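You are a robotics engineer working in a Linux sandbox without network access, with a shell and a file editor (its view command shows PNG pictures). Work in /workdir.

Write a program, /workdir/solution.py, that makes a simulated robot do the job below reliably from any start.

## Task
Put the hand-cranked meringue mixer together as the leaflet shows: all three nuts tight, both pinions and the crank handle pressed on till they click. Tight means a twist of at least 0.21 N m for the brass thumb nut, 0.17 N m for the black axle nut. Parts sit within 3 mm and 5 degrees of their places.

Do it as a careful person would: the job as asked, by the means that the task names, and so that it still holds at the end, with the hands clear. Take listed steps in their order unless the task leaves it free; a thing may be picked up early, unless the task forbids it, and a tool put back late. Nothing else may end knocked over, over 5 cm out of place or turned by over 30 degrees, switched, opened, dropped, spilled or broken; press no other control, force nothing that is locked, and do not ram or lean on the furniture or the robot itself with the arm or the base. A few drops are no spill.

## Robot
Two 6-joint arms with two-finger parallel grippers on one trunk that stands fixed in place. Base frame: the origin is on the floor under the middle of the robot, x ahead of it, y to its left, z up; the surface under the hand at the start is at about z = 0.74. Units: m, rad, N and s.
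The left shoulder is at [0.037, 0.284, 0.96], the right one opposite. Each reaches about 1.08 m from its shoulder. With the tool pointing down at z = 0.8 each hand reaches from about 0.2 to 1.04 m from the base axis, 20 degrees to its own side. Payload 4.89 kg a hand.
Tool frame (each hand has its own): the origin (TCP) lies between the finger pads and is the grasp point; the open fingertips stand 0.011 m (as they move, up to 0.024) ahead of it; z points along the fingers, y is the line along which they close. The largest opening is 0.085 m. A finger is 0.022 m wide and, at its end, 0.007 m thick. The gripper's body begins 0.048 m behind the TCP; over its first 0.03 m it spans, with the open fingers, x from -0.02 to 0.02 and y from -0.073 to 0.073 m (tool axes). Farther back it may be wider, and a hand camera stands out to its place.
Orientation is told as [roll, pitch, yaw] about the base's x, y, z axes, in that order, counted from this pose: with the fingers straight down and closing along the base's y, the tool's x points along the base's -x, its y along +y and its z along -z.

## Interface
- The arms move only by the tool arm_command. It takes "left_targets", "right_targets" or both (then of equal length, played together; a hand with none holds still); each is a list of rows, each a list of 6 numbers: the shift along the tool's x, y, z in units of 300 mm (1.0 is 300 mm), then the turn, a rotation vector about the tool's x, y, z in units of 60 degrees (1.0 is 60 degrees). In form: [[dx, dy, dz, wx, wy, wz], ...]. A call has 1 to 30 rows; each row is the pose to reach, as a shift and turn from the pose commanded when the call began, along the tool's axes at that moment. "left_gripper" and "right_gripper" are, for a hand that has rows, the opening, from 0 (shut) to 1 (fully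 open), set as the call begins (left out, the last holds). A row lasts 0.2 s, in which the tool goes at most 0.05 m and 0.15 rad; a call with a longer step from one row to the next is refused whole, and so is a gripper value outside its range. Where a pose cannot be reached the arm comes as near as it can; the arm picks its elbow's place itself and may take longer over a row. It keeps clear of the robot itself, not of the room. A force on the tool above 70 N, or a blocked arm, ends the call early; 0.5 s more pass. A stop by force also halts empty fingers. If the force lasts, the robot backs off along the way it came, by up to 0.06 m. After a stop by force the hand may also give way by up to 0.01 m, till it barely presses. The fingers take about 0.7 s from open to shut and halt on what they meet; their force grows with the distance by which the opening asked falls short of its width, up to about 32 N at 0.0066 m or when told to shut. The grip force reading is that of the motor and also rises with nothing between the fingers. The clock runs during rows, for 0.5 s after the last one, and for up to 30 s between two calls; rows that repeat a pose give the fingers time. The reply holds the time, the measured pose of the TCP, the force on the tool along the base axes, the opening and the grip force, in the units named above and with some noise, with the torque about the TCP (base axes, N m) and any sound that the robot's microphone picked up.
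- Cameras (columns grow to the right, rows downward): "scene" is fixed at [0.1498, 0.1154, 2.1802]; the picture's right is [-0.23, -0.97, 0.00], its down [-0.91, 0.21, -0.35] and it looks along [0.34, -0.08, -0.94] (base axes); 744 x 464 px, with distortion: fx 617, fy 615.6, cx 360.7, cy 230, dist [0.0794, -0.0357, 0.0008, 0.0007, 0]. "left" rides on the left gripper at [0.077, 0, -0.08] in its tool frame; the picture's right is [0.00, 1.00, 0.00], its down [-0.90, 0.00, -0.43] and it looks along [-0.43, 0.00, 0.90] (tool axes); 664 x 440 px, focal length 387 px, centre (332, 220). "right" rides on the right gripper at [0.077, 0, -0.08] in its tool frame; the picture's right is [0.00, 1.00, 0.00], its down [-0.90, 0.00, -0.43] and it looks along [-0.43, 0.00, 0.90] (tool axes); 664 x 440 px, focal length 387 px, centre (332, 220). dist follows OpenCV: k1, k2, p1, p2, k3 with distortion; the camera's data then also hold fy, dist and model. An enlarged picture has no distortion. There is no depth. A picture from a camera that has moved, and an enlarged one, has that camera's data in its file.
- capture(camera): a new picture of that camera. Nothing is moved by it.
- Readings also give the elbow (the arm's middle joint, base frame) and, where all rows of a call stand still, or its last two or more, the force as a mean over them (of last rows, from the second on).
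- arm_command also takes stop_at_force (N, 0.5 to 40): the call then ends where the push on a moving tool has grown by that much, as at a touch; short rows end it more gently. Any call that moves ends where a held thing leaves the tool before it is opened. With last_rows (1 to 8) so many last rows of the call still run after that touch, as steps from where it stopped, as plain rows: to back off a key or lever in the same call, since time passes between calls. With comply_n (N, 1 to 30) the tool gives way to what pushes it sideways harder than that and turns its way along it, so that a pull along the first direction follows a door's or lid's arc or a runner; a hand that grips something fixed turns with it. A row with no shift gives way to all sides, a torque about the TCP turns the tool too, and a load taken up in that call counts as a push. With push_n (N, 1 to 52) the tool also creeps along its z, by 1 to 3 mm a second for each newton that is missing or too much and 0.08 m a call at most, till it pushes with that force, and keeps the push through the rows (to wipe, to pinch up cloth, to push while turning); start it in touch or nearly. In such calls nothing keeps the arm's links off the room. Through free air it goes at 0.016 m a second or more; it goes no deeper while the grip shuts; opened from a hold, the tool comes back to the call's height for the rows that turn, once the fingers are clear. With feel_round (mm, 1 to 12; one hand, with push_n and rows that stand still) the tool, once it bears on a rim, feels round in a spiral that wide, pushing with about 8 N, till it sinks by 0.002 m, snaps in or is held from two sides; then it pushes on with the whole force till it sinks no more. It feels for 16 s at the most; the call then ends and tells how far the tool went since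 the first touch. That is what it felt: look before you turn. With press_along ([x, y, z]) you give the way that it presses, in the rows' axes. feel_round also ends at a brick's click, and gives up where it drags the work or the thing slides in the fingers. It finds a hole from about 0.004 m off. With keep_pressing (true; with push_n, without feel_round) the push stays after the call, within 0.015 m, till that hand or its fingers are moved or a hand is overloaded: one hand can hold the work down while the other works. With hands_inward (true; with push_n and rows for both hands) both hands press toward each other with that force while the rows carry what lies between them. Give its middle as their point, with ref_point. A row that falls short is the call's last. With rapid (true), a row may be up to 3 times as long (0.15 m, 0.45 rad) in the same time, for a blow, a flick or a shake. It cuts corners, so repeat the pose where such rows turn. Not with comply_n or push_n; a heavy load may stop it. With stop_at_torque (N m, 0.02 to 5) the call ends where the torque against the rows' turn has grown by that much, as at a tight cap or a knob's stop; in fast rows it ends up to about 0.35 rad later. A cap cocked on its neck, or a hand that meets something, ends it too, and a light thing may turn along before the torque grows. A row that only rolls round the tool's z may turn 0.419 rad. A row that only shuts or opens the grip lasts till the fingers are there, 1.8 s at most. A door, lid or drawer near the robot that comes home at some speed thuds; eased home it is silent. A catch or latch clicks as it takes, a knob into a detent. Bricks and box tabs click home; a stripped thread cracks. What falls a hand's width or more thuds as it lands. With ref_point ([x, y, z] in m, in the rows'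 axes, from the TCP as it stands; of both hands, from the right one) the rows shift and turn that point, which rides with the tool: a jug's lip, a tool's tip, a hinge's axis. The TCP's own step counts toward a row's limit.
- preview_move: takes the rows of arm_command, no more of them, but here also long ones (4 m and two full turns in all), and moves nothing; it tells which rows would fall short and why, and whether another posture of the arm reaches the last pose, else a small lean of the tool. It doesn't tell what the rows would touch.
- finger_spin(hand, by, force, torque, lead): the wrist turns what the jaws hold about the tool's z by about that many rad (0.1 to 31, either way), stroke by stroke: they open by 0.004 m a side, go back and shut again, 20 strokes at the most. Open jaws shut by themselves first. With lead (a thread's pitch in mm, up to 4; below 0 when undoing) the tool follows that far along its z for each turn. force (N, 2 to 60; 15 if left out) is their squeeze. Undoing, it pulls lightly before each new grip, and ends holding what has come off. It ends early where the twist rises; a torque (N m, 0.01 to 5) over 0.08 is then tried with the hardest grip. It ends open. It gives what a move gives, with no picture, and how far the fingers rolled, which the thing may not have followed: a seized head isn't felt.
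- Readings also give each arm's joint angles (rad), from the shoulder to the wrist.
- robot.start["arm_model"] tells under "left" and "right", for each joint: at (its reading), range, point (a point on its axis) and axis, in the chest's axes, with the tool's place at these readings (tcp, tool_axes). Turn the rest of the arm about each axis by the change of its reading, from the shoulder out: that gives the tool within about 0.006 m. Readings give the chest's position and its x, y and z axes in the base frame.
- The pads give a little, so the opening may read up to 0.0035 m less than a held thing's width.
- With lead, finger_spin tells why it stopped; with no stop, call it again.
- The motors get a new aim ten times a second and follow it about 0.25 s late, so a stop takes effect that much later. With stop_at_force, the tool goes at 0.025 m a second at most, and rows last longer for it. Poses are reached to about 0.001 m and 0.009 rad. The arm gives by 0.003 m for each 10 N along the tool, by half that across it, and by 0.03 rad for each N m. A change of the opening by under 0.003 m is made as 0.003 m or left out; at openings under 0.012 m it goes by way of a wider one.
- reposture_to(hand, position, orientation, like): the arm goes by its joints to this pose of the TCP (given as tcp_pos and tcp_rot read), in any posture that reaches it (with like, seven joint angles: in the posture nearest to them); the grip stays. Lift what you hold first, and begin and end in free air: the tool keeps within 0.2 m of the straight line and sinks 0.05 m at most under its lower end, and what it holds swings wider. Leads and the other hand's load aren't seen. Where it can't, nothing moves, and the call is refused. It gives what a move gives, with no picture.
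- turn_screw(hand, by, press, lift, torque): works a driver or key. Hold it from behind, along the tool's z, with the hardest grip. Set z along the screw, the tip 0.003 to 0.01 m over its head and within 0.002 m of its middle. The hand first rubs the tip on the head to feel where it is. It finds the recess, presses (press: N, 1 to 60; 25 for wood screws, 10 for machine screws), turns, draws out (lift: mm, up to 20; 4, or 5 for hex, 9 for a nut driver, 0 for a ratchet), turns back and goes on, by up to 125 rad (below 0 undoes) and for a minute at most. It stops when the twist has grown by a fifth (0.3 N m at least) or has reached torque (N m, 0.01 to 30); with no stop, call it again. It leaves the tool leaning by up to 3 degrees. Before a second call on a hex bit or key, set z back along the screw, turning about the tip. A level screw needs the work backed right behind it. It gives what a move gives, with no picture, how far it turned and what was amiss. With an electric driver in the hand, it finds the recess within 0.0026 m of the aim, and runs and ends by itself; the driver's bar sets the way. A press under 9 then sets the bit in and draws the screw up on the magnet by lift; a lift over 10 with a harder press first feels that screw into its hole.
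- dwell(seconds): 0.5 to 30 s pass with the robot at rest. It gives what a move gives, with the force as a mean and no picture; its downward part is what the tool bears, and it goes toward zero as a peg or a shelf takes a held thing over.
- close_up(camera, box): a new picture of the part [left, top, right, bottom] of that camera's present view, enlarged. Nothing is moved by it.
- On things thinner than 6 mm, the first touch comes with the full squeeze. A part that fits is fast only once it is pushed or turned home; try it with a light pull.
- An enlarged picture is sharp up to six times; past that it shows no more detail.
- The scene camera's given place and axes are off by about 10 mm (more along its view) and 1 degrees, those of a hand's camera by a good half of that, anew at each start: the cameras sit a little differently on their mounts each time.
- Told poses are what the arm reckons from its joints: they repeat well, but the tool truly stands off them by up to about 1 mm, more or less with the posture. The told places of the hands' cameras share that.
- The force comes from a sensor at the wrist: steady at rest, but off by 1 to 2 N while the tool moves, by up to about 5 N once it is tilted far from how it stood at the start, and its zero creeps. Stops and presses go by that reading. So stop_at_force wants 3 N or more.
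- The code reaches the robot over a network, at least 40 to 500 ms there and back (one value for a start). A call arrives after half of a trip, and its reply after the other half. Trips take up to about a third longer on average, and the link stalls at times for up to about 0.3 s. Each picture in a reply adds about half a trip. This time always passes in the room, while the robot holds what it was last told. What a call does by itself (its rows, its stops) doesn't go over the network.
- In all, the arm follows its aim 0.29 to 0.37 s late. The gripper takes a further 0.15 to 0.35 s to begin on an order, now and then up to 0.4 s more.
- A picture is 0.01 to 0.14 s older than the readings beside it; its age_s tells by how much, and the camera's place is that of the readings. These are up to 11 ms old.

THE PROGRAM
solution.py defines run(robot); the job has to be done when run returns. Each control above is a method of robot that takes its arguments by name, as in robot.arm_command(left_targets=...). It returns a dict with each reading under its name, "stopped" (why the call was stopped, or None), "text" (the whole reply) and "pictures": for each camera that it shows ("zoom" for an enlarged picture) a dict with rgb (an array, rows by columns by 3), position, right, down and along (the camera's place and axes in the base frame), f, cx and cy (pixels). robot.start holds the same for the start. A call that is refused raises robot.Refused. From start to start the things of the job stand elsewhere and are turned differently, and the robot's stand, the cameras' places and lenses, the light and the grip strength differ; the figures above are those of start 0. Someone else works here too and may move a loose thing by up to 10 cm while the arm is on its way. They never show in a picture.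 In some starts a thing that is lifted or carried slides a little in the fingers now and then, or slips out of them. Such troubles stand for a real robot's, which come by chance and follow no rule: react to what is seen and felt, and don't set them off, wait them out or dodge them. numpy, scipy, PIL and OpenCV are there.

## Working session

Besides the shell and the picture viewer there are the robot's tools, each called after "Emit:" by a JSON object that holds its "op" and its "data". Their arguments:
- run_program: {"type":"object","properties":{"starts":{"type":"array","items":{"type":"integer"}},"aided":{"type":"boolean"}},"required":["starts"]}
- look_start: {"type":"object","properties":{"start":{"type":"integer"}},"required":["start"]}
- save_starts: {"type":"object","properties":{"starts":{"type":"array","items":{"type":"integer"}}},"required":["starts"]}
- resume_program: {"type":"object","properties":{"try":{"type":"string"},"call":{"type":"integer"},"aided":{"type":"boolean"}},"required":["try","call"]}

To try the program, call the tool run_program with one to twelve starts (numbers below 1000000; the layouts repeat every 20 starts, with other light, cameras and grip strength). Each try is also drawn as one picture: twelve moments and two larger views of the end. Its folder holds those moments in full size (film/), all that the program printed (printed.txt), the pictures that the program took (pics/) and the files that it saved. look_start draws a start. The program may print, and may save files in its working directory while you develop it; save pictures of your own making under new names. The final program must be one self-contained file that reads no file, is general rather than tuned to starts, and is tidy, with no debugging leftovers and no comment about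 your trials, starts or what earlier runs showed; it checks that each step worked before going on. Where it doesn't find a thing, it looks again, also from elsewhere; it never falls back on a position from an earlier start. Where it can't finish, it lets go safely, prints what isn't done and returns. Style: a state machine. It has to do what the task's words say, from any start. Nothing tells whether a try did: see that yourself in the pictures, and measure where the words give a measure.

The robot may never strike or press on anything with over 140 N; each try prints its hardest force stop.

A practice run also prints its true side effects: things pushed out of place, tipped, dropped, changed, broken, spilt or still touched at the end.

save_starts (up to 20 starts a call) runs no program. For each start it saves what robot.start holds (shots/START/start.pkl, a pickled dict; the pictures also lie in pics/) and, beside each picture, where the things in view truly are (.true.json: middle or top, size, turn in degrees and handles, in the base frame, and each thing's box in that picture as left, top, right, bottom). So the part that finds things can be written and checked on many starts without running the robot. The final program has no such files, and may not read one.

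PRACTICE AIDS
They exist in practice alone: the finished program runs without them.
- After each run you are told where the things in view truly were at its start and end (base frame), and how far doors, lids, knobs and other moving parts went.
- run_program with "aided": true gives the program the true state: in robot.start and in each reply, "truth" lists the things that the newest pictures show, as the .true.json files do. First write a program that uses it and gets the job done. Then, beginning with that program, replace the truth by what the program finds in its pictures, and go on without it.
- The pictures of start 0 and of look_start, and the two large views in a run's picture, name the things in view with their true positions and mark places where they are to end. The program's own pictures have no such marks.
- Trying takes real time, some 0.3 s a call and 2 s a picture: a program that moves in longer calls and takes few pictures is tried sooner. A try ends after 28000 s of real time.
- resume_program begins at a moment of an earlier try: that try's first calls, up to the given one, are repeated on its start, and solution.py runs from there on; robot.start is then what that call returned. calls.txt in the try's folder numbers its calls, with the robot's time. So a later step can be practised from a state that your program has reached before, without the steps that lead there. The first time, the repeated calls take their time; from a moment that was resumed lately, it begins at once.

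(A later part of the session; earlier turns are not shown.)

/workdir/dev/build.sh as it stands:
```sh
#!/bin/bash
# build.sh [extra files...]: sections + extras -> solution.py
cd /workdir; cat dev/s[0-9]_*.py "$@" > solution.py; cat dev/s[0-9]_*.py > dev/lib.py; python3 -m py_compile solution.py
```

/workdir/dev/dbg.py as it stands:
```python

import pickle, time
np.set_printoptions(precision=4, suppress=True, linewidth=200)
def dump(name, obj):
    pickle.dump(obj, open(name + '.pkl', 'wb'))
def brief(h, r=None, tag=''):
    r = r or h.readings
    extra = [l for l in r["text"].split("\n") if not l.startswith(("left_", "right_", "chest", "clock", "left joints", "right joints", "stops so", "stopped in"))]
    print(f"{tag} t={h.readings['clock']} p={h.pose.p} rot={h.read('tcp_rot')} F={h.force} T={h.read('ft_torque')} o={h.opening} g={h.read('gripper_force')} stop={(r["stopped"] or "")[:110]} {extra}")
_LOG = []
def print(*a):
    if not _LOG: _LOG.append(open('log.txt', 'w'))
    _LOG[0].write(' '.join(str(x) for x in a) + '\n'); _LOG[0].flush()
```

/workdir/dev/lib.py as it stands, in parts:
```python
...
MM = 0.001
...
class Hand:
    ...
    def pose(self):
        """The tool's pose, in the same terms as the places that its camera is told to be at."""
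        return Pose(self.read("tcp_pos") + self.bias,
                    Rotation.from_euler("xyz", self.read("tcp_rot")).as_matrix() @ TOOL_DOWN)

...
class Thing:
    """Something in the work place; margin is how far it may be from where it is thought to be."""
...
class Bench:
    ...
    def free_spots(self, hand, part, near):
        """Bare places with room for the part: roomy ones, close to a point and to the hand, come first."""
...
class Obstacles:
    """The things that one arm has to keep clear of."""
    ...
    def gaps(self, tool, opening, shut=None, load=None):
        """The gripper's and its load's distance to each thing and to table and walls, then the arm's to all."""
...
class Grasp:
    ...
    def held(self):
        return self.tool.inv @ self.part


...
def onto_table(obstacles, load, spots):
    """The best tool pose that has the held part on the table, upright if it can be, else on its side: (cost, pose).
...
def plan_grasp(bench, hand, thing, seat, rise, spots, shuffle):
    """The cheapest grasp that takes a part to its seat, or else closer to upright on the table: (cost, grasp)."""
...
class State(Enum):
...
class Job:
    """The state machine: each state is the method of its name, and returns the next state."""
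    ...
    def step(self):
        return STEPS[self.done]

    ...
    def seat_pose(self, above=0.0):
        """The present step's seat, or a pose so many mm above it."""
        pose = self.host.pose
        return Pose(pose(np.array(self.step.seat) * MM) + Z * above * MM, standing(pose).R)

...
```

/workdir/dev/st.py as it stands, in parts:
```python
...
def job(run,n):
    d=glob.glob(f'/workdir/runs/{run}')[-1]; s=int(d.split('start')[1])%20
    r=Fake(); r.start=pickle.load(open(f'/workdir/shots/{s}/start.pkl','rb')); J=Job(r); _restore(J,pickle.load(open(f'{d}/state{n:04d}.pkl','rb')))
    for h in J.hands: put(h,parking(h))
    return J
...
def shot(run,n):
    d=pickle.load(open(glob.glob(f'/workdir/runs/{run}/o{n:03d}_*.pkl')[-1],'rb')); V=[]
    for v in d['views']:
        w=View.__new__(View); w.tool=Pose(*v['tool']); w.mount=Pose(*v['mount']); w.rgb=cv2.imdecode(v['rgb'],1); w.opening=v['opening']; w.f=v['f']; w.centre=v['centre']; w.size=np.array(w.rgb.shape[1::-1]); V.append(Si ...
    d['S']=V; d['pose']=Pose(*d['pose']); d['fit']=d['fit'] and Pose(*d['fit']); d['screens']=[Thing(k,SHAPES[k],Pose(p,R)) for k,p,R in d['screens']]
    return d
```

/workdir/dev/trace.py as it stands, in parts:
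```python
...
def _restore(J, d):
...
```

```bash
cd /workdir && cat dev/s2_cam.py dev/s4_parts.py dev/s5_fit.py
```

```text
# ---------------------------------------------------------------- cameras

class View:
    """A picture with the corrected pose of its camera and the hand that took it."""

    def __init__(self, picture, told_mount, mount, opening):
        axes = np.array([picture["right"], picture["down"], picture["along"]], float).T
        told = Pose(picture["position"], Rotation.from_matrix(axes).as_matrix())
        self.tool, self.bias = told @ told_mount.inv, np.zeros(3)
        self.mount, self.rgb, self.opening = mount, picture["rgb"], opening
        self.f, self.centre = float(picture["f"]), np.array([picture["cx"], picture["cy"]], float) - 0.5
        self.size = np.array(self.rgb.shape[1::-1])

    @property
    def camera(self):
        return self.tool @ self.mount

    def project(self, points):
        local = self.camera.inv(points)
        return self.centre + self.f * local[..., :2] / np.maximum(local[..., 2:], 1e-3)

    def depth(self, points):
        return (np.asarray(points, float) - self.camera.p) @ self.camera.axis

    def local_rays(self, pixels):
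        flat = (np.asarray(pixels, float) - self.centre) / self.f
        return unit(np.concatenate([flat, np.ones(flat.shape[:-1] + (1,))], -1))

    def rays(self, pixels):
        return self.local_rays(pixels) @ self.camera.R.T

    def shows(self, pixels, margin=2):
        return np.all((pixels >= margin) & (pixels <= self.size - 1 - margin), axis=-1)


def meet(origins_a, rays_a, origins_b, rays_b):
    """Where pairs of rays pass each other, and the angle by which they miss."""
    across = np.cross(rays_a, rays_b)
    base = origins_b - origins_a
    square = np.maximum(np.sum(across * across, -1), 1e-9)
    along_a = np.sum(np.cross(base, rays_b) * across, -1) / square
    along_b = np.sum(np.cross(base, rays_a) * across, -1) / square
    points = (origins_a + rays_a * along_a[..., None] + origins_b + rays_b * along_b[..., None]) / 2
    miss = np.sum(base * across, -1) / np.sqrt(square) / np.maximum(np.hypot(along_a, along_b), 0.1)
    return points, np.where(np.minimum(along_a, along_b) > 0.12, miss, 1.0)


def matched_rays(views):
    """Features seen in two views: the views' numbers and the rays in their cameras."""
    sift, matcher = cv2.SIFT_create(3000, contrastThreshold=0.012, enable_precise_upscale=True), cv2.BFMatcher()
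    found = []
    for view in views:
        gray = cv2.cvtColor(view.rgb, cv2.COLOR_RGB2GRAY)
        gray = cv2.convertScaleAbs(gray, alpha=220 / max(np.percentile(gray, 99), 1))
        points, descriptors = sift.detectAndCompute(gray, None)
        found.append((view.local_rays([p.pt for p in points]), descriptors))
    matches = []
    for i, j in itertools.combinations(range(len(views)), 2):
        for best, second in matcher.knnMatch(found[i][1], found[j][1], k=2):
            if best.distance < 0.7 * second.distance:
                matches.append((i, j, found[i][0][best.queryIdx], found[j][0][best.trainIdx]))
    return [np.array(column) for column in zip(*matches)]


def find_mount(views):
    """Finds the camera's mount from overlapping views; also gives the points they share."""
    first, second, rays_a, rays_b = matched_rays(views)
    spread = np.concatenate([[8 * MM] * 3, [0.012] * 3] + [[0.15 * MM] * 3 + [0.0003] * 3] * len(views))

    def intersect(x, keep):
        steps = (x * spread).reshape(-1, 6)
        mount = CAMERA_ON_TOOL.nudged(steps[0])
        cameras = [view.tool.nudged(step) @ mount for view, step in zip(views, steps[1:])]
        origins, axes = np.array([c.p for c in cameras]), np.array([c.R for c in cameras])
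        i, j = first[keep], second[keep]
        return meet(origins[i], np.einsum("nij,nj->ni", axes[i], rays_a[keep]),
                    origins[j], np.einsum("nij,nj->ni", axes[j], rays_b[keep]))

    x, everything = np.zeros(len(spread)), np.ones(len(first), bool)
    for gate in (0.03, 0.008, 0.003, 0.0015):
        keep = np.abs(intersect(x, everything)[1]) < gate
        if keep.sum() < 150:
            raise Trouble("too few features to calibrate the camera")

        def residuals(y):
            miss = intersect(y, keep)[1] / gate * 3
            return np.concatenate([np.arcsinh(miss) * gate / 0.003, y])

        x = least_squares(residuals, x, method="lm", max_nfev=8 * len(x)).x
    mount = CAMERA_ON_TOOL.nudged((x * spread)[:6])
    places = np.array([view.tool.p for view in views])
    return mount, intersect(x, keep & (norm(places[first] - places[second]) > 0.06))[0]


# ---------------------------------------------------------------- the mixer's parts (mm)

POST, SOCKET, AXLE, CRANK = 86.0, 24.0, 45.9, 31.0
CUPS = np.array([(95, 5, 9), (95, 90, 9)]) * MM


def mirrored(half):
    return half + [(x, -y) for x, y in reversed(half)]


def pin(radius, low, high):
    return [(0, low), (radius, low), (radius, high - 1), (radius - 1, high), (0, high)]


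def stud(radius, low, shoulder, thread, high):
    return [(0, low), (radius, low), (radius, shoulder)] + pin(thread, shoulder, high)[1:]


SHAPES = {
    "stand": Shape(
        Prism(mirrored([(-62, -104.4), (62, -104.4)]), 1.2, 14.8, spacing=4),
        Turned([(0, 14), (39.8, 14), (39.8, 22), (0, 22)], spacing=3),
        *(Turned(stud(9, 14, 102, 3.9, 122), (0, s * POST), 2, painted=False) for s in (1, -1)), period=np.pi),
    "board": Shape(Prism(mirrored([(-145, -140), (145, -140)]), 0, 9, spacing=5), period=np.pi, spacing=3.5),
    "cup": Shape(Turned([(17.5, 0), (22, 0), (22, 34), (17.5, 34)], spacing=2)),
    "ring": Shape(Turned([(42.7, 0), (51, 0), (51, 16), (43.9, 16), (41.5, 12), (41.5, 2)], spacing=3)),
    "bowl": Shape(Turned([(0, 0), (38, 0), (41, 6), (41, 14), (46.2, 20), (55, 32), (59.9, 46), (60.6, 62), (61, 76),
                          (59.4, 76), (59, 62), (58.3, 46), (53.4, 32), (44.6, 21), (39.5, 15), (39.5, 5), (0, 5)],
                         spacing=3),
                  Turned([(0, 3), (38.8, 3), (38.8, 6.1), (0, 6.1)], spacing=2.5, painted=False)),
    "bridge": Shape(
        Prism(mirrored([(-28, -51), (-15, -51), (-15, -102), (15, -102), (15, -51), (28, -51), (28, -15), (60, -15)]),
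              0, 8, [circle(r, 48, (0, s * y)) for r, y in ((4.5, POST), (19.3, SOCKET)) for s in (1, -1)], 2.5),
        Turned(stud(5, 8, 44, 3, 56), (AXLE, 0), painted=False), period=2 * np.pi),
    "thumb nut": Shape(Prism(lobed(14.7, 14.1, 12), 4, 14, [circle(4.2)]),
                       Turned([(4.2, 0), (10, 0), (10, 4), (4.2, 4)]), teeth=12),
    "beater": Shape(
        Turned([(0, 66.5), (15, 66.5), (18.8, 72), (18.8, 78), (22, 78), (22, 87.5), (0, 87.5)], spacing=1.5),
        Turned([(0, 87.8), (3.95, 87.8), (3.95, 97.6), (3.6, 98.2), (0, 98.2)], painted=False),
        envelopes=[Turned([(0, 0), (8, 0), (14, 6), (15, 16), (4, 52), (3, 66.5), (0, 66.5)])]),
    "pinion": Shape(Prism(toothed(13.35, 9.95, 15, 1.5, 2.5), 0, 13, [circle(4.3)], 0.9), teeth=15),
    "spacer": Shape(Turned([(6.5, 0), (10.5, 0), (10.5, 13), (6.5, 13), (5.4, 11.4), (5.4, 1.6)])),
    "gear": Shape(Prism(toothed(41.25, 37.95, 50, 1.4, 2.6), 0, 8, [circle(5.4)], 2.3),
                  Turned([(5.4, 8), (12, 8), (12, 22), (5.4, 22)]),
                  Turned(pin(3.7, 8, 28), (CRANK, 0), painted=False), period=2 * np.pi, teeth=50),
    "washer": Shape(Turned([(3.4, 0), (11, 0), (11, 3), (3.4, 3)])),
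    "cap nut": Shape(Prism(lobed(13.1, 11.85, 8), 0, 11, [circle(4)]),
                     Turned([(0, 11), (11.1, 11), (11.1, 13.5), (10.3, 15), (9, 15.8), (7, 16), (0, 16)]), teeth=8),
    "handle": Shape(Turned([(5.3, 0), (7.75, 0), (7.75, 31.5), (11.2, 40), (11.3, 50), (10.6, 53), (8.7, 55),
                            (4, 56), (0, 56), (0, 20), (4, 20), (4, 2)])),
}


# ---------------------------------------------------------------- fitting shapes to pictures

def fingertip(opening):
    """How far the fingertips stand ahead of the TCP."""
    return float(np.interp(opening, [0, 0.015, 0.03, 0.045, 0.065, 0.085],
                           [0.024, 0.0243, 0.0235, 0.0217, 0.0175, 0.011]))


def pad_middle(opening):
    """How far ahead of the TCP the pads bear on a part."""
    return fingertip(opening) - 0.008


def behind_fingers(view, points):
    """Which points the hand's own fingers hide from its camera."""
    eye = view.tool.inv(view.camera.p)
    sight = view.tool.inv(points) - eye
    tip, half = fingertip(view.opening), view.opening / 2
    hidden = np.zeros(len(points), bool)
    for width, inner, outer, front in ((0.012, -0.0005, 0.009, 0.001), (0.009, 0.004, 0.0145, -0.005),
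                                       (0.021, -0.003, 0.03, -0.036)):
        for s in (1, -1):
            box = np.array([[-width, s * (half + inner), -0.1], [width, s * (half + outer), tip + front]])
            crossings = (box[:, None] - eye) / np.where(sight == 0, 1e-9, sight)
            hidden |= crossings.min(0).max(1) < np.minimum(crossings.max(0).min(1), 0.995)
    return hidden


@dataclass
class Fit:
    """A shape's pose, with the shares of its edges and of its colour that the pictures bear out."""
    pose: Pose
    support: float
    count: int
    colour: float = 1.0

    @property
    def merit(self):
        return (self.support - 0.5) * np.sqrt(self.count)

    @property
    def sound(self):
        return self.support > 0.56 and self.support + 0.8 * self.colour > 0.8

    @property
    def likely(self):
        return self.sound or (self.support > 0.38 and self.colour > 0.7)

    @property
    def as_expected(self):
        """Good enough for a thing that was known to be there, which shade may have robbed of its colour."""
        return self.likely or self.support > 0.56


class Evidence:
    """One view made ready for edge fitting; mask tells how much each pixel looks like the part."""

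    def __init__(self, view, mask=None, screens=()):
        self.view, self.screens = view, screens
        logs = np.log(view.rgb.astype(np.float32) + 12)
        colour = logs @ np.float32([[0.33, 1.3, 0.45], [0.33, -1.3, 0.45], [0.33, 0, -0.9]])
        self.layers = np.dstack([colour, np.zeros_like(logs[..., 0]) if mask is None else mask.astype(np.float32)])
        self.masked, self.blurred = mask is not None, {}

    def visible(self, points):
        """Which points are in the picture, and behind neither the fingers nor a screen."""
        view = self.view
        seen = view.shows(view.project(points), 4) & ~behind_fingers(view, points)
        for screen in self.screens:
            local = screen.pose.inv(points[seen])
            rays = unit(screen.pose.inv(view.camera.p) - local)
            seen[seen] = ~screen.shape.blocks(local, rays, int(screen.shape.reach / (0.8 * MM)), 1)
        return seen

    def edges(self, shape, pose):
        """The shape's edges that this view can see, in the shape's own axes."""
        found = shape.edges(pose.inv(self.view.camera.p))
        seen = self.visible(pose(found[0]))
        return [column[seen] for column in found]

    def profiles(self, pixels, normals, stride, outline):
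        """Edge strength at 25 stations across each edge."""
        blur = float(max(0.8, np.round(stride * 1.5) / 2))
        if blur not in self.blurred:
            self.blurred[blur] = cv2.GaussianBlur(self.layers, (0, 0), blur)
        stations = np.arange(-14, 15) * stride
        tangents = normals[:, ::-1] * (1, -1)
        samples = 0
        for aside in (-2, 0, 2):
            at = (pixels + tangents * aside * blur)[:, None] + normals[:, None] * stations[:, None]
            samples = samples + cv2.remap(self.blurred[blur], at.astype(np.float32), None, cv2.INTER_LINEAR,
                                          borderMode=cv2.BORDER_REPLICATE) / 3
        change = samples[:, 4:] - samples[:, :-4] + samples[:, 3:-1] - samples[:, 1:-3]
        strength = norm(change[..., :3])
        strength = strength / (strength + 0.15)
        if self.masked:
            leaving = np.clip(0.3 - change[..., 3], 0.08, 1.3)
            strength *= np.where(outline[:, None], leaving, 1)
        return strength


def edge_offsets(evidence, edges, pose, span):
    """For each model edge the offset to the picture's edge, its strength, and its gradient by the pose."""
    view = evidence.view
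    points, tangents, outward, outline = edges
    world = pose(points)
    pixels, scale = view.project(world), view.f / view.depth(world)
    across = unit(np.cross(tangents @ pose.R.T, world - view.camera.p))
    across *= np.sign(np.sum(across * (outward @ pose.R.T), 1))[:, None]
    normals = unit((across @ view.camera.R)[:, :2])
    stride = max(0.6, float(np.median(scale)) * span / 12)
    strength = evidence.profiles(pixels, normals, stride, outline)
    stations = np.arange(-12, 13)
    peaks = np.zeros_like(strength)
    middle = strength[:, 1:-1]
    peaks[:, 1:-1] = middle * ((middle >= strength[:, :-2]) & (middle > strength[:, 2:]))
    best = np.clip(np.argmax(peaks * np.exp(-(stations / 11) ** 2), 1), 1, 23)
    a, b, c = (strength[np.arange(len(best)), best + k] for k in (-1, 0, 1))
    station = stations[best] + np.clip((a - c) / np.minimum(2 * (a + c - 2 * b), -1e-6), -0.5, 0.5)
    gradient = np.hstack([across, np.cross(world - pose.p, across)])
    return station * stride / scale, peaks[np.arange(len(best)), best], gradient, stride * 12 / np.median(scale)


def fit_shape(shape, pose, evidence, spans=(3, 2, 1.2, 0.7), prior=None):
    """Pulls a shape onto the edges in the pictures; prior is (pose, 6 x 6 information) or None."""
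    for span in spans:
        edges = [e.edges(shape, pose) for e in evidence]
        if sum(len(e[0]) for e in edges) < 20:
            return Fit(pose, 0.0, 1)
        for _ in range(3):
            found = [edge_offsets(e, seen, pose, span * MM) for e, seen in zip(evidence, edges) if len(seen[0])]
            offsets, strengths, gradients = (np.concatenate(c) for c in list(zip(*found))[:3])
            scale = max(f[3] for f in found) / 5
            damping = np.diag([1.0] * 3 + [shape.reach ** 2] * 3) * 0.02 / scale ** 2
            pull, spring, step = np.zeros(6), np.zeros((6, 6)), np.zeros(6)
            if prior is not None:
                spring = prior[1]
                pull = spring @ np.concatenate([prior[0].p - pose.p, rotvec(prior[0].R @ pose.R.T)])
            for loosen in (2.5, 1.6, 1, 1):
                weights = strengths / (1 + ((offsets - gradients @ step) / (scale * loosen)) ** 2) ** 2
                weighted = gradients.T * weights / (3 * scale) ** 2
                step = np.linalg.solve(weighted @ gradients + spring + damping, weighted @ offsets + pull)
            pose = pose.nudged(step)
    misses = (offsets - gradients @ step) / (scale * 1.6)
    return Fit(pose, float(np.mean(np.minimum(strengths / 0.4, 1) * np.exp(-misses ** 2))), len(misses))


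def stiffness(shift, tilt, axes=np.eye(3), lever=np.zeros(3)):
    """The information matrix of a pose known to these spreads along the axes, about a point off its origin."""
    change = np.kron(np.eye(2), axes.T)
    change[:3, 3:] = axes.T @ np.cross(np.eye(3), lever).T
    return change.T @ np.diag(1 / np.concatenate([np.ones(3) * shift, np.ones(3) * tilt]) ** 2) @ change
```

```bash
cd /workdir && ls runs/019_start76 | grep -E "state|o12[5-9]|o13" | head -60; grep -n "" runs/019_start76/log.txt | sed -n '/FIND handle/,$p' | cut -c1-230 | head -60
```

```text
o125_find_handle.jpg
o125_find_handle.pkl
o126_find_handle.jpg
o127_ref_handle.jpg
o127_ref_handle.pkl
o128_hand_handle.jpg
o128_hand_handle.pkl
o129_find_handle.jpg
o129_find_handle.pkl
o130_find_handle.jpg
o131_find_handle.jpg
o131_find_handle.pkl
o132_find_handle.jpg
o133_find_handle.jpg
o133_find_handle.pkl
o134_find_handle.jpg
o135_find_handle.jpg
o135_find_handle.pkl
o136_find_handle.jpg
o137_find_handle.jpg
o137_find_handle.pkl
o138_find_handle.jpg
o139_find_handle.jpg
o139_find_handle.pkl
state0040.pkl
state0065.pkl
state0090.pkl
state0095.pkl
state0119.pkl
state0155.pkl
state0200.pkl
state0224.pkl
state0253.pkl
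state0291.pkl
state0328.pkl
state0337.pkl
state0384.pkl
state0441.pkl
state0465.pkl
state0489.pkl
state0512.pkl
state0549.pkl
state0605.pkl
state0651.pkl
state0699.pkl
state0747.pkl
state0754.pkl
state0797.pkl
state0845.pkl
state0891.pkl
state0939.pkl
state0946.pkl
281:[1644s #549] FIND handle (13) right
282:    o125_find_handle s=0.91 c=0.79 n=347 at=[870.0, -403.1, 749.8] tilt=84 d=[1.3, -1.0, -0.4]
283:    grasp right pitch=72 lean=12 yaw=-147 h=[45.5, 3.0] o=0.0365 cpu=11
284:[1655s #554] PICK handle (13) right
285:    o127_ref_handle s=0.90 c=0.75 n=137 d=[0.5, -0.0, 0.5] r=[0.1, -0.1, -0.1]
286:    #559 arm_command {'stop_at_force': 5} p=[887.7, -391.7, 772.0] F=[-0.6, 0.4, 0.3] o=0.0368  
287:    o128_hand_handle s=0.96 c=0.45 n=111 d=[0.5, -0.2, -1.0] r=[0.8, 0.3, -0.6] heart=[-13.3, -0.3, 24.5] pitch=71.8 o=0.0229
288:[1682s #562] CARRY handle (13) right
289:[1682s #562] SET_DOWN handle (13) right
290:    #563 arm_command {} p=[791.4, -374.2, 929.8] F=[-0.3, 0.9, 0.3] o=0.0 stopped in row 18 (right hand): the held thing left the tool; the comm ['heard: thud, thud'] load=[111.3, -445.1, 24.2]
291:  !! Lost the handle slipped out of the fingers
292:[1688s #563] RECOVER handle (13) right
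293:Trying again: the handle slipped out of the fingers.
294:[1690s #564] SURVEY handle (13) right
295:    table 0.7401 [[0.2, -0.72], [1.03, 0.77]] [[-0.1, 0.1, -0.1], [-0.0, -0.1, -0.3]] stand [604.7, 29.2, 740.1] -0.2 [('handle', [909.5, -208.6])]
296:[1763s #605] FIND handle (13) left
297:    o129_find_handle s=0.86 c=0.72 n=336 at=[907.2, -209.3, 750.9] tilt=82 d=[-0.7, -1.8, 2.0]
298:  !! Lost there is no room to grasp the handle
299:[1780s #611] RECOVER handle (13) right
300:Trying again: there is no room to grasp the handle.
301:[1789s #612] SURVEY handle (13) right
302:    table 0.7388 [[0.2, -0.72], [1.03, 0.77]] [[-0.1, 0.1, -0.1], [-0.0, -0.1, -0.3]] stand [604.6, 30.1, 738.8] -0.1 [('handle', [910.1, -208.7])]
303:[1856s #651] FIND handle (13) left
304:    o131_find_handle s=0.85 c=0.70 n=336 at=[907.1, -209.5, 751.7] tilt=82 d=[-1.5, -1.8, 3.6]
305:  !! Lost there is no room to grasp the handle
306:[1873s #657] RECOVER handle (13) right
307:Trying again: there is no room to grasp the handle.
308:[1881s #658] SURVEY handle (13) right
309:    table 0.7393 [[0.2, -0.72], [1.03, 0.77]] [[-0.1, 0.1, -0.1], [-0.0, -0.1, -0.3]] stand [604.4, 30.0, 739.3] -0.0 [('handle', [909.1, -209.1])]
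310:[1953s #699] FIND handle (13) left
311:    o133_find_handle s=0.86 c=0.72 n=336 at=[907.2, -209.2, 752.0] tilt=82 d=[-0.4, -1.2, 2.8]
312:  !! Lost there is no room to grasp the handle
313:[1970s #705] RECOVER handle (13) right
314:Trying again: there is no room to grasp the handle.
315:[1979s #706] SURVEY handle (13) right
316:    table 0.7397 [[0.2, -0.72], [1.03, 0.77]] [[-0.1, 0.1, -0.1], [-0.0, -0.1, -0.3]] stand [605.0, 28.8, 739.7] 0.1 [('handle', [909.9, -208.7])]
317:[2051s #747] FIND handle (13) left
318:    o135_find_handle s=0.85 c=0.70 n=336 at=[907.3, -209.1, 751.5] tilt=82 d=[-1.1, -1.6, 3.6]
319:  !! Trouble the handle has been taken up several times to no avail
320:[2068s #753] RECOVER handle (13) right
321:Trying again: the handle has been taken up several times to no avail.
322:[2071s #754] FIND handle (13) right
323:    o137_find_handle s=0.87 c=0.69 n=336 at=[907.2, -209.5, 752.0] tilt=82 d=[-0.1, -0.4, 0.5]
324:  !! Lost there is no room to grasp the handle
325:[2077s #759] RECOVER handle (13) right
326:Trying again: there is no room to grasp the handle.
327:[2086s #760] SURVEY handle (13) right
328:    table 0.7403 [[0.2, -0.72], [1.03, 0.77]] [[-0.1, 0.1, -0.1], [-0.0, -0.1, -0.3]] stand [604.5, 31.0, 740.3] -0.3 [('handle', [909.5, -208.8])]
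329:[2151s #797] FIND handle (13) left
330:    o139_find_handle s=0.88 c=0.73 n=299 at=[908.7, -208.5, 747.8] tilt=78 d=[0.6, -0.8, -0.8]
331:  !! Lost there is no room to grasp the handle
332:[2168s #803] RECOVER handle (13) right
333:Trying again: there is no room to grasp the handle.
334:[2177s #804] SURVEY handle (13) right
335:    table 0.7401 [[0.2, -0.72], [1.03, 0.77]] [[-0.1, 0.1, -0.1], [-0.0, -0.1, -0.3]] stand [604.9, 28.8, 740.1] 0.1 [('handle', [909.4, -208.6])]
336:[2249s #845] FIND handle (13) left
337:    o141_find_handle s=0.86 c=0.69 n=336 at=[907.5, -209.2, 751.4] tilt=82 d=[-0.4, -1.6, 2.9]
338:  !! Lost there is no room to grasp the handle
339:[2266s #851] RECOVER handle (13) right
340:Trying again: there is no room to grasp the handle.
```

```bash
cd /workdir && dev/build.sh && cd dev && cat > a.py <<'E'
from st import *
J=job('019_start76',605); B=J.bench
d=shot('019_start76',129)
part=[t for t in B.loose if t.kind=='handle'][0]; part.pose=d['fit']; part.margin=.0008
print(part.pose.p,part.pose.axis,part.heart)
J.part=part
for hand in J.hands[::-1]:
    t0=time.time()
    spots=B.free_spots(hand,part,part.heart)
    cost,g=plan_grasp(B,hand,part,J.seat_pose(J.step.rest+1.5),J.step.entry*MM,spots,lambda:0)
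    print(hand.name,cost,g and (g.style,g.width,g.tool.p,g.tool.axis,g.tool.R[:,1],g.held.axis),time.time()-t0)
    if g:
        o=Obstacles(hand,B,[t for t in B.things if t is not part]); print(o.gaps(g.tool,g.opening,g.width).round(4))
        load=Thing(part.kind,part.shape,g.held)
        c,tool=onto_table(o,load,spots); print(c,tool.p,tool.axis,(tool@g.held).axis)
E
python3 a.py
```

```text
[ 0.8848 -0.193   0.747 ] [ 0.7998 -0.5841  0.1381] [ 0.9087 -0.2104  0.7512]
right 30.66678582297472 ((np.float64(1.7453292519943295), -0.7, np.float64(-0.003352533449667794)), np.float64(0.04577923859184818), array([ 0.9044, -0.2262,  0.7702]), array([ 0.2838,  0.5783, -0.7648]), array([-0.8977,  0.4406,  0.    ]), array([ 0.0426, -0.9754, -0.2164])) 13.744508743286133
[0.0092 0.0195 0.0195 0.019  0.019  0.0195 0.0195 0.0195 0.0195 0.0195 0.0195 0.0195 0.0195 0.0195 0.0195 0.0195 0.0195 0.0195 0.0195 0.0065 0.02  ]
7.146318142909596 [ 0.5878 -0.2584  0.784 ] [ 0.0094  0.2162 -0.9763] [-0.0436 -0.999   0.    ]
left inf None 1.1891634464263916
```

```bash
cd /workdir && cp dev/t_x.py dev/t_old.py && cat > dev/t_x.py <<'E'

def run(robot):
    RUN,N,S='019_start76',605,16
    robot.start['pictures']={n:robot.capture(camera=n)['pictures'][n] for n in ('left','right')}
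    if 'arm_model' not in robot.start: robot.start['arm_model']=pickle.load(open(f'/workdir/shots/{S}/start.pkl','rb'))['arm_model']
    J=Job(robot); _restore(J,pickle.load(open(f'/workdir/runs/{RUN}/state{N:04d}.pkl','rb'))); J.lost=False
    Job.survey0=Job.survey
    first=[1]
    def survey(self):
        if first: first.pop(); return State.FIND
        return self.survey0()
    Job.survey=survey
    try:
        J.run()
        builtins.print(f'done {J.done}/14', _TROUBLES)
    except Exception: builtins.print(traceback.format_exc()[-900:])
E
dev/build.sh dev/dbg.py dev/trace.py dev/t_x.py; sed -n 600,610p runs/019_start76/calls.txt | cut -c1-150
```

```text
600 1757.2 s arm_command
601 1757.4 s capture
602 1760.0 s arm_command
603 1760.2 s capture
604 1763.3 s arm_command
605 1763.5 s capture
606 1770.3 s arm_command
607 1771.4 s arm_command
608 1776.7 s arm_command
609 1776.9 s close_up
610 1780.3 s arm_command
```

Emit:
{"op": "resume_program", "data": {"try": "019_start76", "call": 605}}

```text
start 76: the program ran to its end; ended at 2613 s after 410 calls; force stops 0; side effects: none; picture: runs/020_start76/film.png
truly, at the start (base frame, m): beater stand middle [0.605, 0.03, 0.801], turned -90.0 degrees; bowl ring middle [0.546, 0.225, 0.757], turned 152.0 degrees; copper bowl middle [0.588, 0.44, 0.787], turned 101.0 degrees; bridge middle [0.725, 0.301, 0.786], turned -93.0 degrees; balloon beater middle [0.779, -0.044, 0.759], turned 8.0 degrees; balloon beater middle [0.802, -0.238, 0.798], turned -143.0 degrees; spacer middle [0.603, -0.164, 0.755], turned 123.0 degrees; big gear middle [0.588, -0.381, 0.763], turned -143.0 degrees; washer middle [0.695, -0.215, 0.759], turned 90.0 degrees; brass thumb nut middle [0.623, -0.257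, 0.756], turned 39.0 degrees; pinion middle [0.705, -0.075, 0.746], turned 153.0 degrees; brass thumb nut middle [0.612, -0.121, 0.756], turned -10.0 degrees; pinion middle [0.704, -0.261, 0.755], turned 12.0 degrees; black axle nut middle [0.773, -0.399, 0.753], turned 19.0 degrees; crank handle middle [0.871, -0.403, 0.75], turned -60.0 degrees; drying board middle [0.644, 0.306, 0.749], turned -93.0 degrees
truly, at the end (base frame, m): beater stand middle [0.605, 0.03, 0.801], turned -90.0 degrees; bowl ring middle [0.605, 0.03, 0.764], turned 107.0 degrees; copper bowl middle [0.605, 0.031, 0.8], turned 78.0 degrees; bridge middle [0.621, 0.03, 0.87], turned -90.0 degrees; balloon beater middle [0.605, 0.006, 0.822], turned -17.0 degrees; balloon beater middle [0.605, 0.054, 0.822], turned -145.0 degrees; big gear middle [0.651, 0.03, 0.877], turned -88.0 degrees; brass thumb nut middle [0.605, -0.056, 0.857], turned 17.0 degrees; pinion middle [0.605, 0.006, 0.867], turned 77.0 degrees; brass thumb nut middle [0.605, 0.116, 0.857], turned 93.0 degrees; pinion middle [0.605, 0.054, 0.867], turned 42.0 degrees; black axle nut middle [0.651, 0.03, 0.897], turned -80.0 degrees; crank handle middle [0.893, -0.174, 0.751], turned 73.0 degrees; drying board middle [0.644, 0.306, 0.749], turned -93.0 degrees; drying board middle [0.67, -0.25, 0.761], turned -90.0 degrees
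done 13/14 ['13:pick: the handle slipped out of the fingers', '13:pick: the handle slipped out of the fingers', '13:find: the handle is not where it was', '13:find: the handle is not where it was', '13:find: the handle is not where it was', '13:find: no handle is to be seen', '13:find: there is no room to grasp the handle', '13:find: there is no room to grasp the handle', '13:find: no handle is to be seen']
```

```bash
cd /workdir && cut -c1-220 runs/020_start76/log.txt | head -70; ls runs/020_start76 | head -50
```

```text
[1764s #0] FIND handle (13) left
    o001_ref_gear s=0.83 c=0.85 n=373 d=[0.2, 1.0, 0.4] r=[0.1, -0.2, 0.3]
    o002_find_handle s=0.85 c=0.72 n=336 at=[907.1, -209.5, 751.7] tilt=82 d=[-0.8, -2.0, 2.8]
    grasp right pitch=100 lean=40 yaw=64 h=[-700.0, -3.4] o=0.0577825053840139 cpu=20
[1784s #9] PICK handle (13) right
    #11 arm_command {'stop_at_force': np.float64(12.278264733053632)} p=[892.4, -252.6, 805.2] F=[0.8, 1.0, -1.1] o=0.058  
    o004_ref_handle s=0.89 c=0.57 n=151 d=[-0.1, -0.3, -1.4] r=[1.5, 1.7, -1.2]
    #14 arm_command {'stop_at_force': 5} p=[904.2, -226.6, 770.5] F=[0.7, 0.9, -1.1] o=0.058  
  !! Lost the handle slipped out of the fingers
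[1820s #16] RECOVER handle (13) right
Trying again: the handle slipped out of the fingers.
[1822s #17] SURVEY handle (13) right
    table 0.74 [[0.2, -0.72], [1.03, 0.77]] [[-0.1, 0.1, -0.1], [-0.0, -0.1, -0.3]] stand [605.1, 29.8, 740.0] 0.1 [('handle', [901.5, -193.0])]
[1895s #58] FIND handle (13) left
    o005_ref_gear s=0.85 c=0.86 n=377 d=[-0.7, -0.9, 0.2] r=[-0.0, -0.0, -0.4]
    o006_find_handle s=0.86 c=0.68 n=306 at=[898.6, -193.9, 750.4] tilt=83 d=[-1.2, -1.6, 2.5]
    grasp right pitch=-80 lean=40 yaw=-103 h=[700.0, -3.2] o=0.057941490108508784 cpu=13
[1919s #67] PICK handle (13) right
    #71 arm_command {'stop_at_force': np.float64(7.017536342761981)} p=[893.1, -239.0, 804.4] F=[0.8, 0.8, -1.3] o=0.0583  
    o008_ref_handle s=0.91 c=0.73 n=151 d=[0.2, 0.2, -0.2] r=[-0.1, -0.2, 0.4]
    #74 arm_command {'stop_at_force': 5} p=[899.7, -210.8, 769.1] F=[0.9, 0.7, -1.2] o=0.0583  
  !! Lost the handle slipped out of the fingers
[1952s #76] RECOVER handle (13) right
Trying again: the handle slipped out of the fingers.
[1954s #77] SURVEY handle (13) right
    table 0.7391 [[0.2, -0.72], [1.03, 0.77]] [[-0.1, 0.1, -0.1], [-0.0, -0.1, -0.3]] stand [604.1, 30.5, 739.1] 0.0 [('handle', [490.0, 53.7])]
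[2030s #118] FIND handle (13) left
    o009_ref_gear s=0.80 c=0.83 n=391 d=[0.5, -0.6, 0.4] r=[-0.1, 0.1, 0.1]
    o010_find_handle s=0.49 c=0.00 n=159 at=[482.4, 61.6, 898.8] tilt=31 d=[-8.2, 7.1, -8.6]
  !! Lost the handle is not where it was
[2051s #126] RECOVER handle (13) left
Trying again: the handle is not where it was.
[2051s #126] SURVEY handle (13) left
    table 0.7397 [[0.2, -0.72], [1.03, 0.77]] [[-0.1, 0.1, -0.1], [-0.0, -0.1, -0.3]] stand [604.5, 30.6, 739.7] 0.1 [('handle', [499.6, 57.9])]
[2123s #167] FIND handle (13) right
    o012_ref_gear s=0.83 c=0.82 n=378 d=[0.0, -1.2, -0.1] r=[0.2, 0.3, -0.1]
    o013_find_handle s=0.50 c=0.00 n=346 at=[501.2, 58.8, 899.3] tilt=96 d=[1.7, -1.0, -1.8]
  !! Lost the handle is not where it was
[2144s #175] RECOVER handle (13) right
Trying again: the handle is not where it was.
[2144s #175] SURVEY handle (13) right
    table 0.7391 [[0.2, -0.72], [1.03, 0.77]] [[-0.1, 0.1, -0.1], [-0.0, -0.1, -0.3]] stand [604.5, 31.1, 739.1] -0.1 [('handle', [489.9, 55.2])]
[2216s #216] FIND handle (13) left
    o015_ref_gear s=0.84 c=0.87 n=385 d=[0.4, 0.7, 0.4] r=[0.0, -0.3, 0.3]
    o016_find_handle s=0.54 c=0.00 n=159 at=[481.3, 63.5, 905.2] tilt=32 d=[-9.2, 7.4, -10.3]
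  !! Lost the handle is not where it was
[2239s #224] RECOVER handle (13) left
Trying again: the handle is not where it was.
[2239s #224] SURVEY handle (13) left
    table 0.7396 [[0.2, -0.72], [1.03, 0.77]] [[-0.1, 0.1, -0.1], [-0.0, -0.1, -0.3]] stand [605.1, 29.1, 739.6] -0.0 []
[2307s #263] FIND handle (13) right
  !! Lost no handle is to be seen
[2307s #263] RECOVER handle (13) right
Trying again: no handle is to be seen.
[2307s #263] SURVEY handle (13) right
    table 0.7411 [[0.2, -0.72], [1.03, 0.77]] [[-0.1, 0.1, -0.1], [-0.0, -0.1, -0.3]] stand [604.6, 30.8, 741.1] 0.1 [('handle', [884.9, -174.9])]
[2391s #306] FIND handle (13) left
    o018_ref_gear s=0.82 c=0.81 n=394 d=[-1.0, 0.6, -0.3] r=[0.2, 0.4, -0.2]
    o019_find_handle s=0.70 c=0.64 n=346 at=[892.3, -174.9, 750.2] tilt=89 d=[9.2, -0.4, -11.4]
  !! Lost there is no room to grasp the handle
[2415s #315] RECOVER handle (13) right
Trying again: there is no room to grasp the handle.
[2426s #316] SURVEY handle (13) right
    table 0.7398 [[0.2, -0.72], [1.03, 0.77]] [[-0.1, 0.1, -0.1], [-0.0, -0.1, -0.3]] stand [604.6, 29.7, 739.8] 0.0 [('handle', [894.5, -175.7])]
[2492s #355] FIND handle (13) left
    o021_ref_gear s=0.81 c=0.85 n=390 d=[0.4, 0.5, 0.1] r=[-0.3, -0.1, 0.1]
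    o022_find_handle s=0.71 c=0.62 n=346 at=[892.4, -175.1, 750.8] tilt=89 d=[-0.2, 0.1, 1.9]
  !! Lost there is no room to grasp the handle
[2516s #364] RECOVER handle (13) right
Trying again: there is no room to grasp the handle.
calls.txt
film
film.png
log.txt
o001_ref_gear.jpg
o001_ref_gear.pkl
o002_find_handle.jpg
o002_find_handle.pkl
o003_find_handle.jpg
o004_ref_handle.jpg
o004_ref_handle.pkl
o005_ref_gear.jpg
o005_ref_gear.pkl
o006_find_handle.jpg
o006_find_handle.pkl
o007_find_handle.jpg
o008_ref_handle.jpg
o008_ref_handle.pkl
o009_ref_gear.jpg
o009_ref_gear.pkl
o010_find_handle.jpg
o010_find_handle.pkl
o011_find_handle.jpg
o012_ref_gear.jpg
o012_ref_gear.pkl
o013_find_handle.jpg
o013_find_handle.pkl
o014_find_handle.jpg
o015_ref_gear.jpg
o015_ref_gear.pkl
o016_find_handle.jpg
o016_find_handle.pkl
o017_find_handle.jpg
o018_ref_gear.jpg
o018_ref_gear.pkl
o019_find_handle.jpg
o019_find_handle.pkl
o020_find_handle.jpg
o021_ref_gear.jpg
o021_ref_gear.pkl
o022_find_handle.jpg
o022_find_handle.pkl
o023_find_handle.jpg
pics
printed.txt
solution.py
state0000.pkl
state0058.pkl
state0118.pkl
state0167.pkl
```

```bash
cd /workdir && python3 - <<'E'
import cv2,numpy as np
d='runs/020_start76/'
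ims=[cv2.imread(d+n) for n in ('o002_find_handle.jpg','o004_ref_handle.jpg','o008_ref_handle.jpg','o019_find_handle.jpg','o020_find_handle.jpg','o010_find_handle.jpg')]
ims=[cv2.resize(i,(600,398)) for i in ims]
cv2.imwrite('v/a.png',np.vstack([np.hstack(ims[:3]),np.hstack(ims[3:])]))
E
```

```text
(no output)
```

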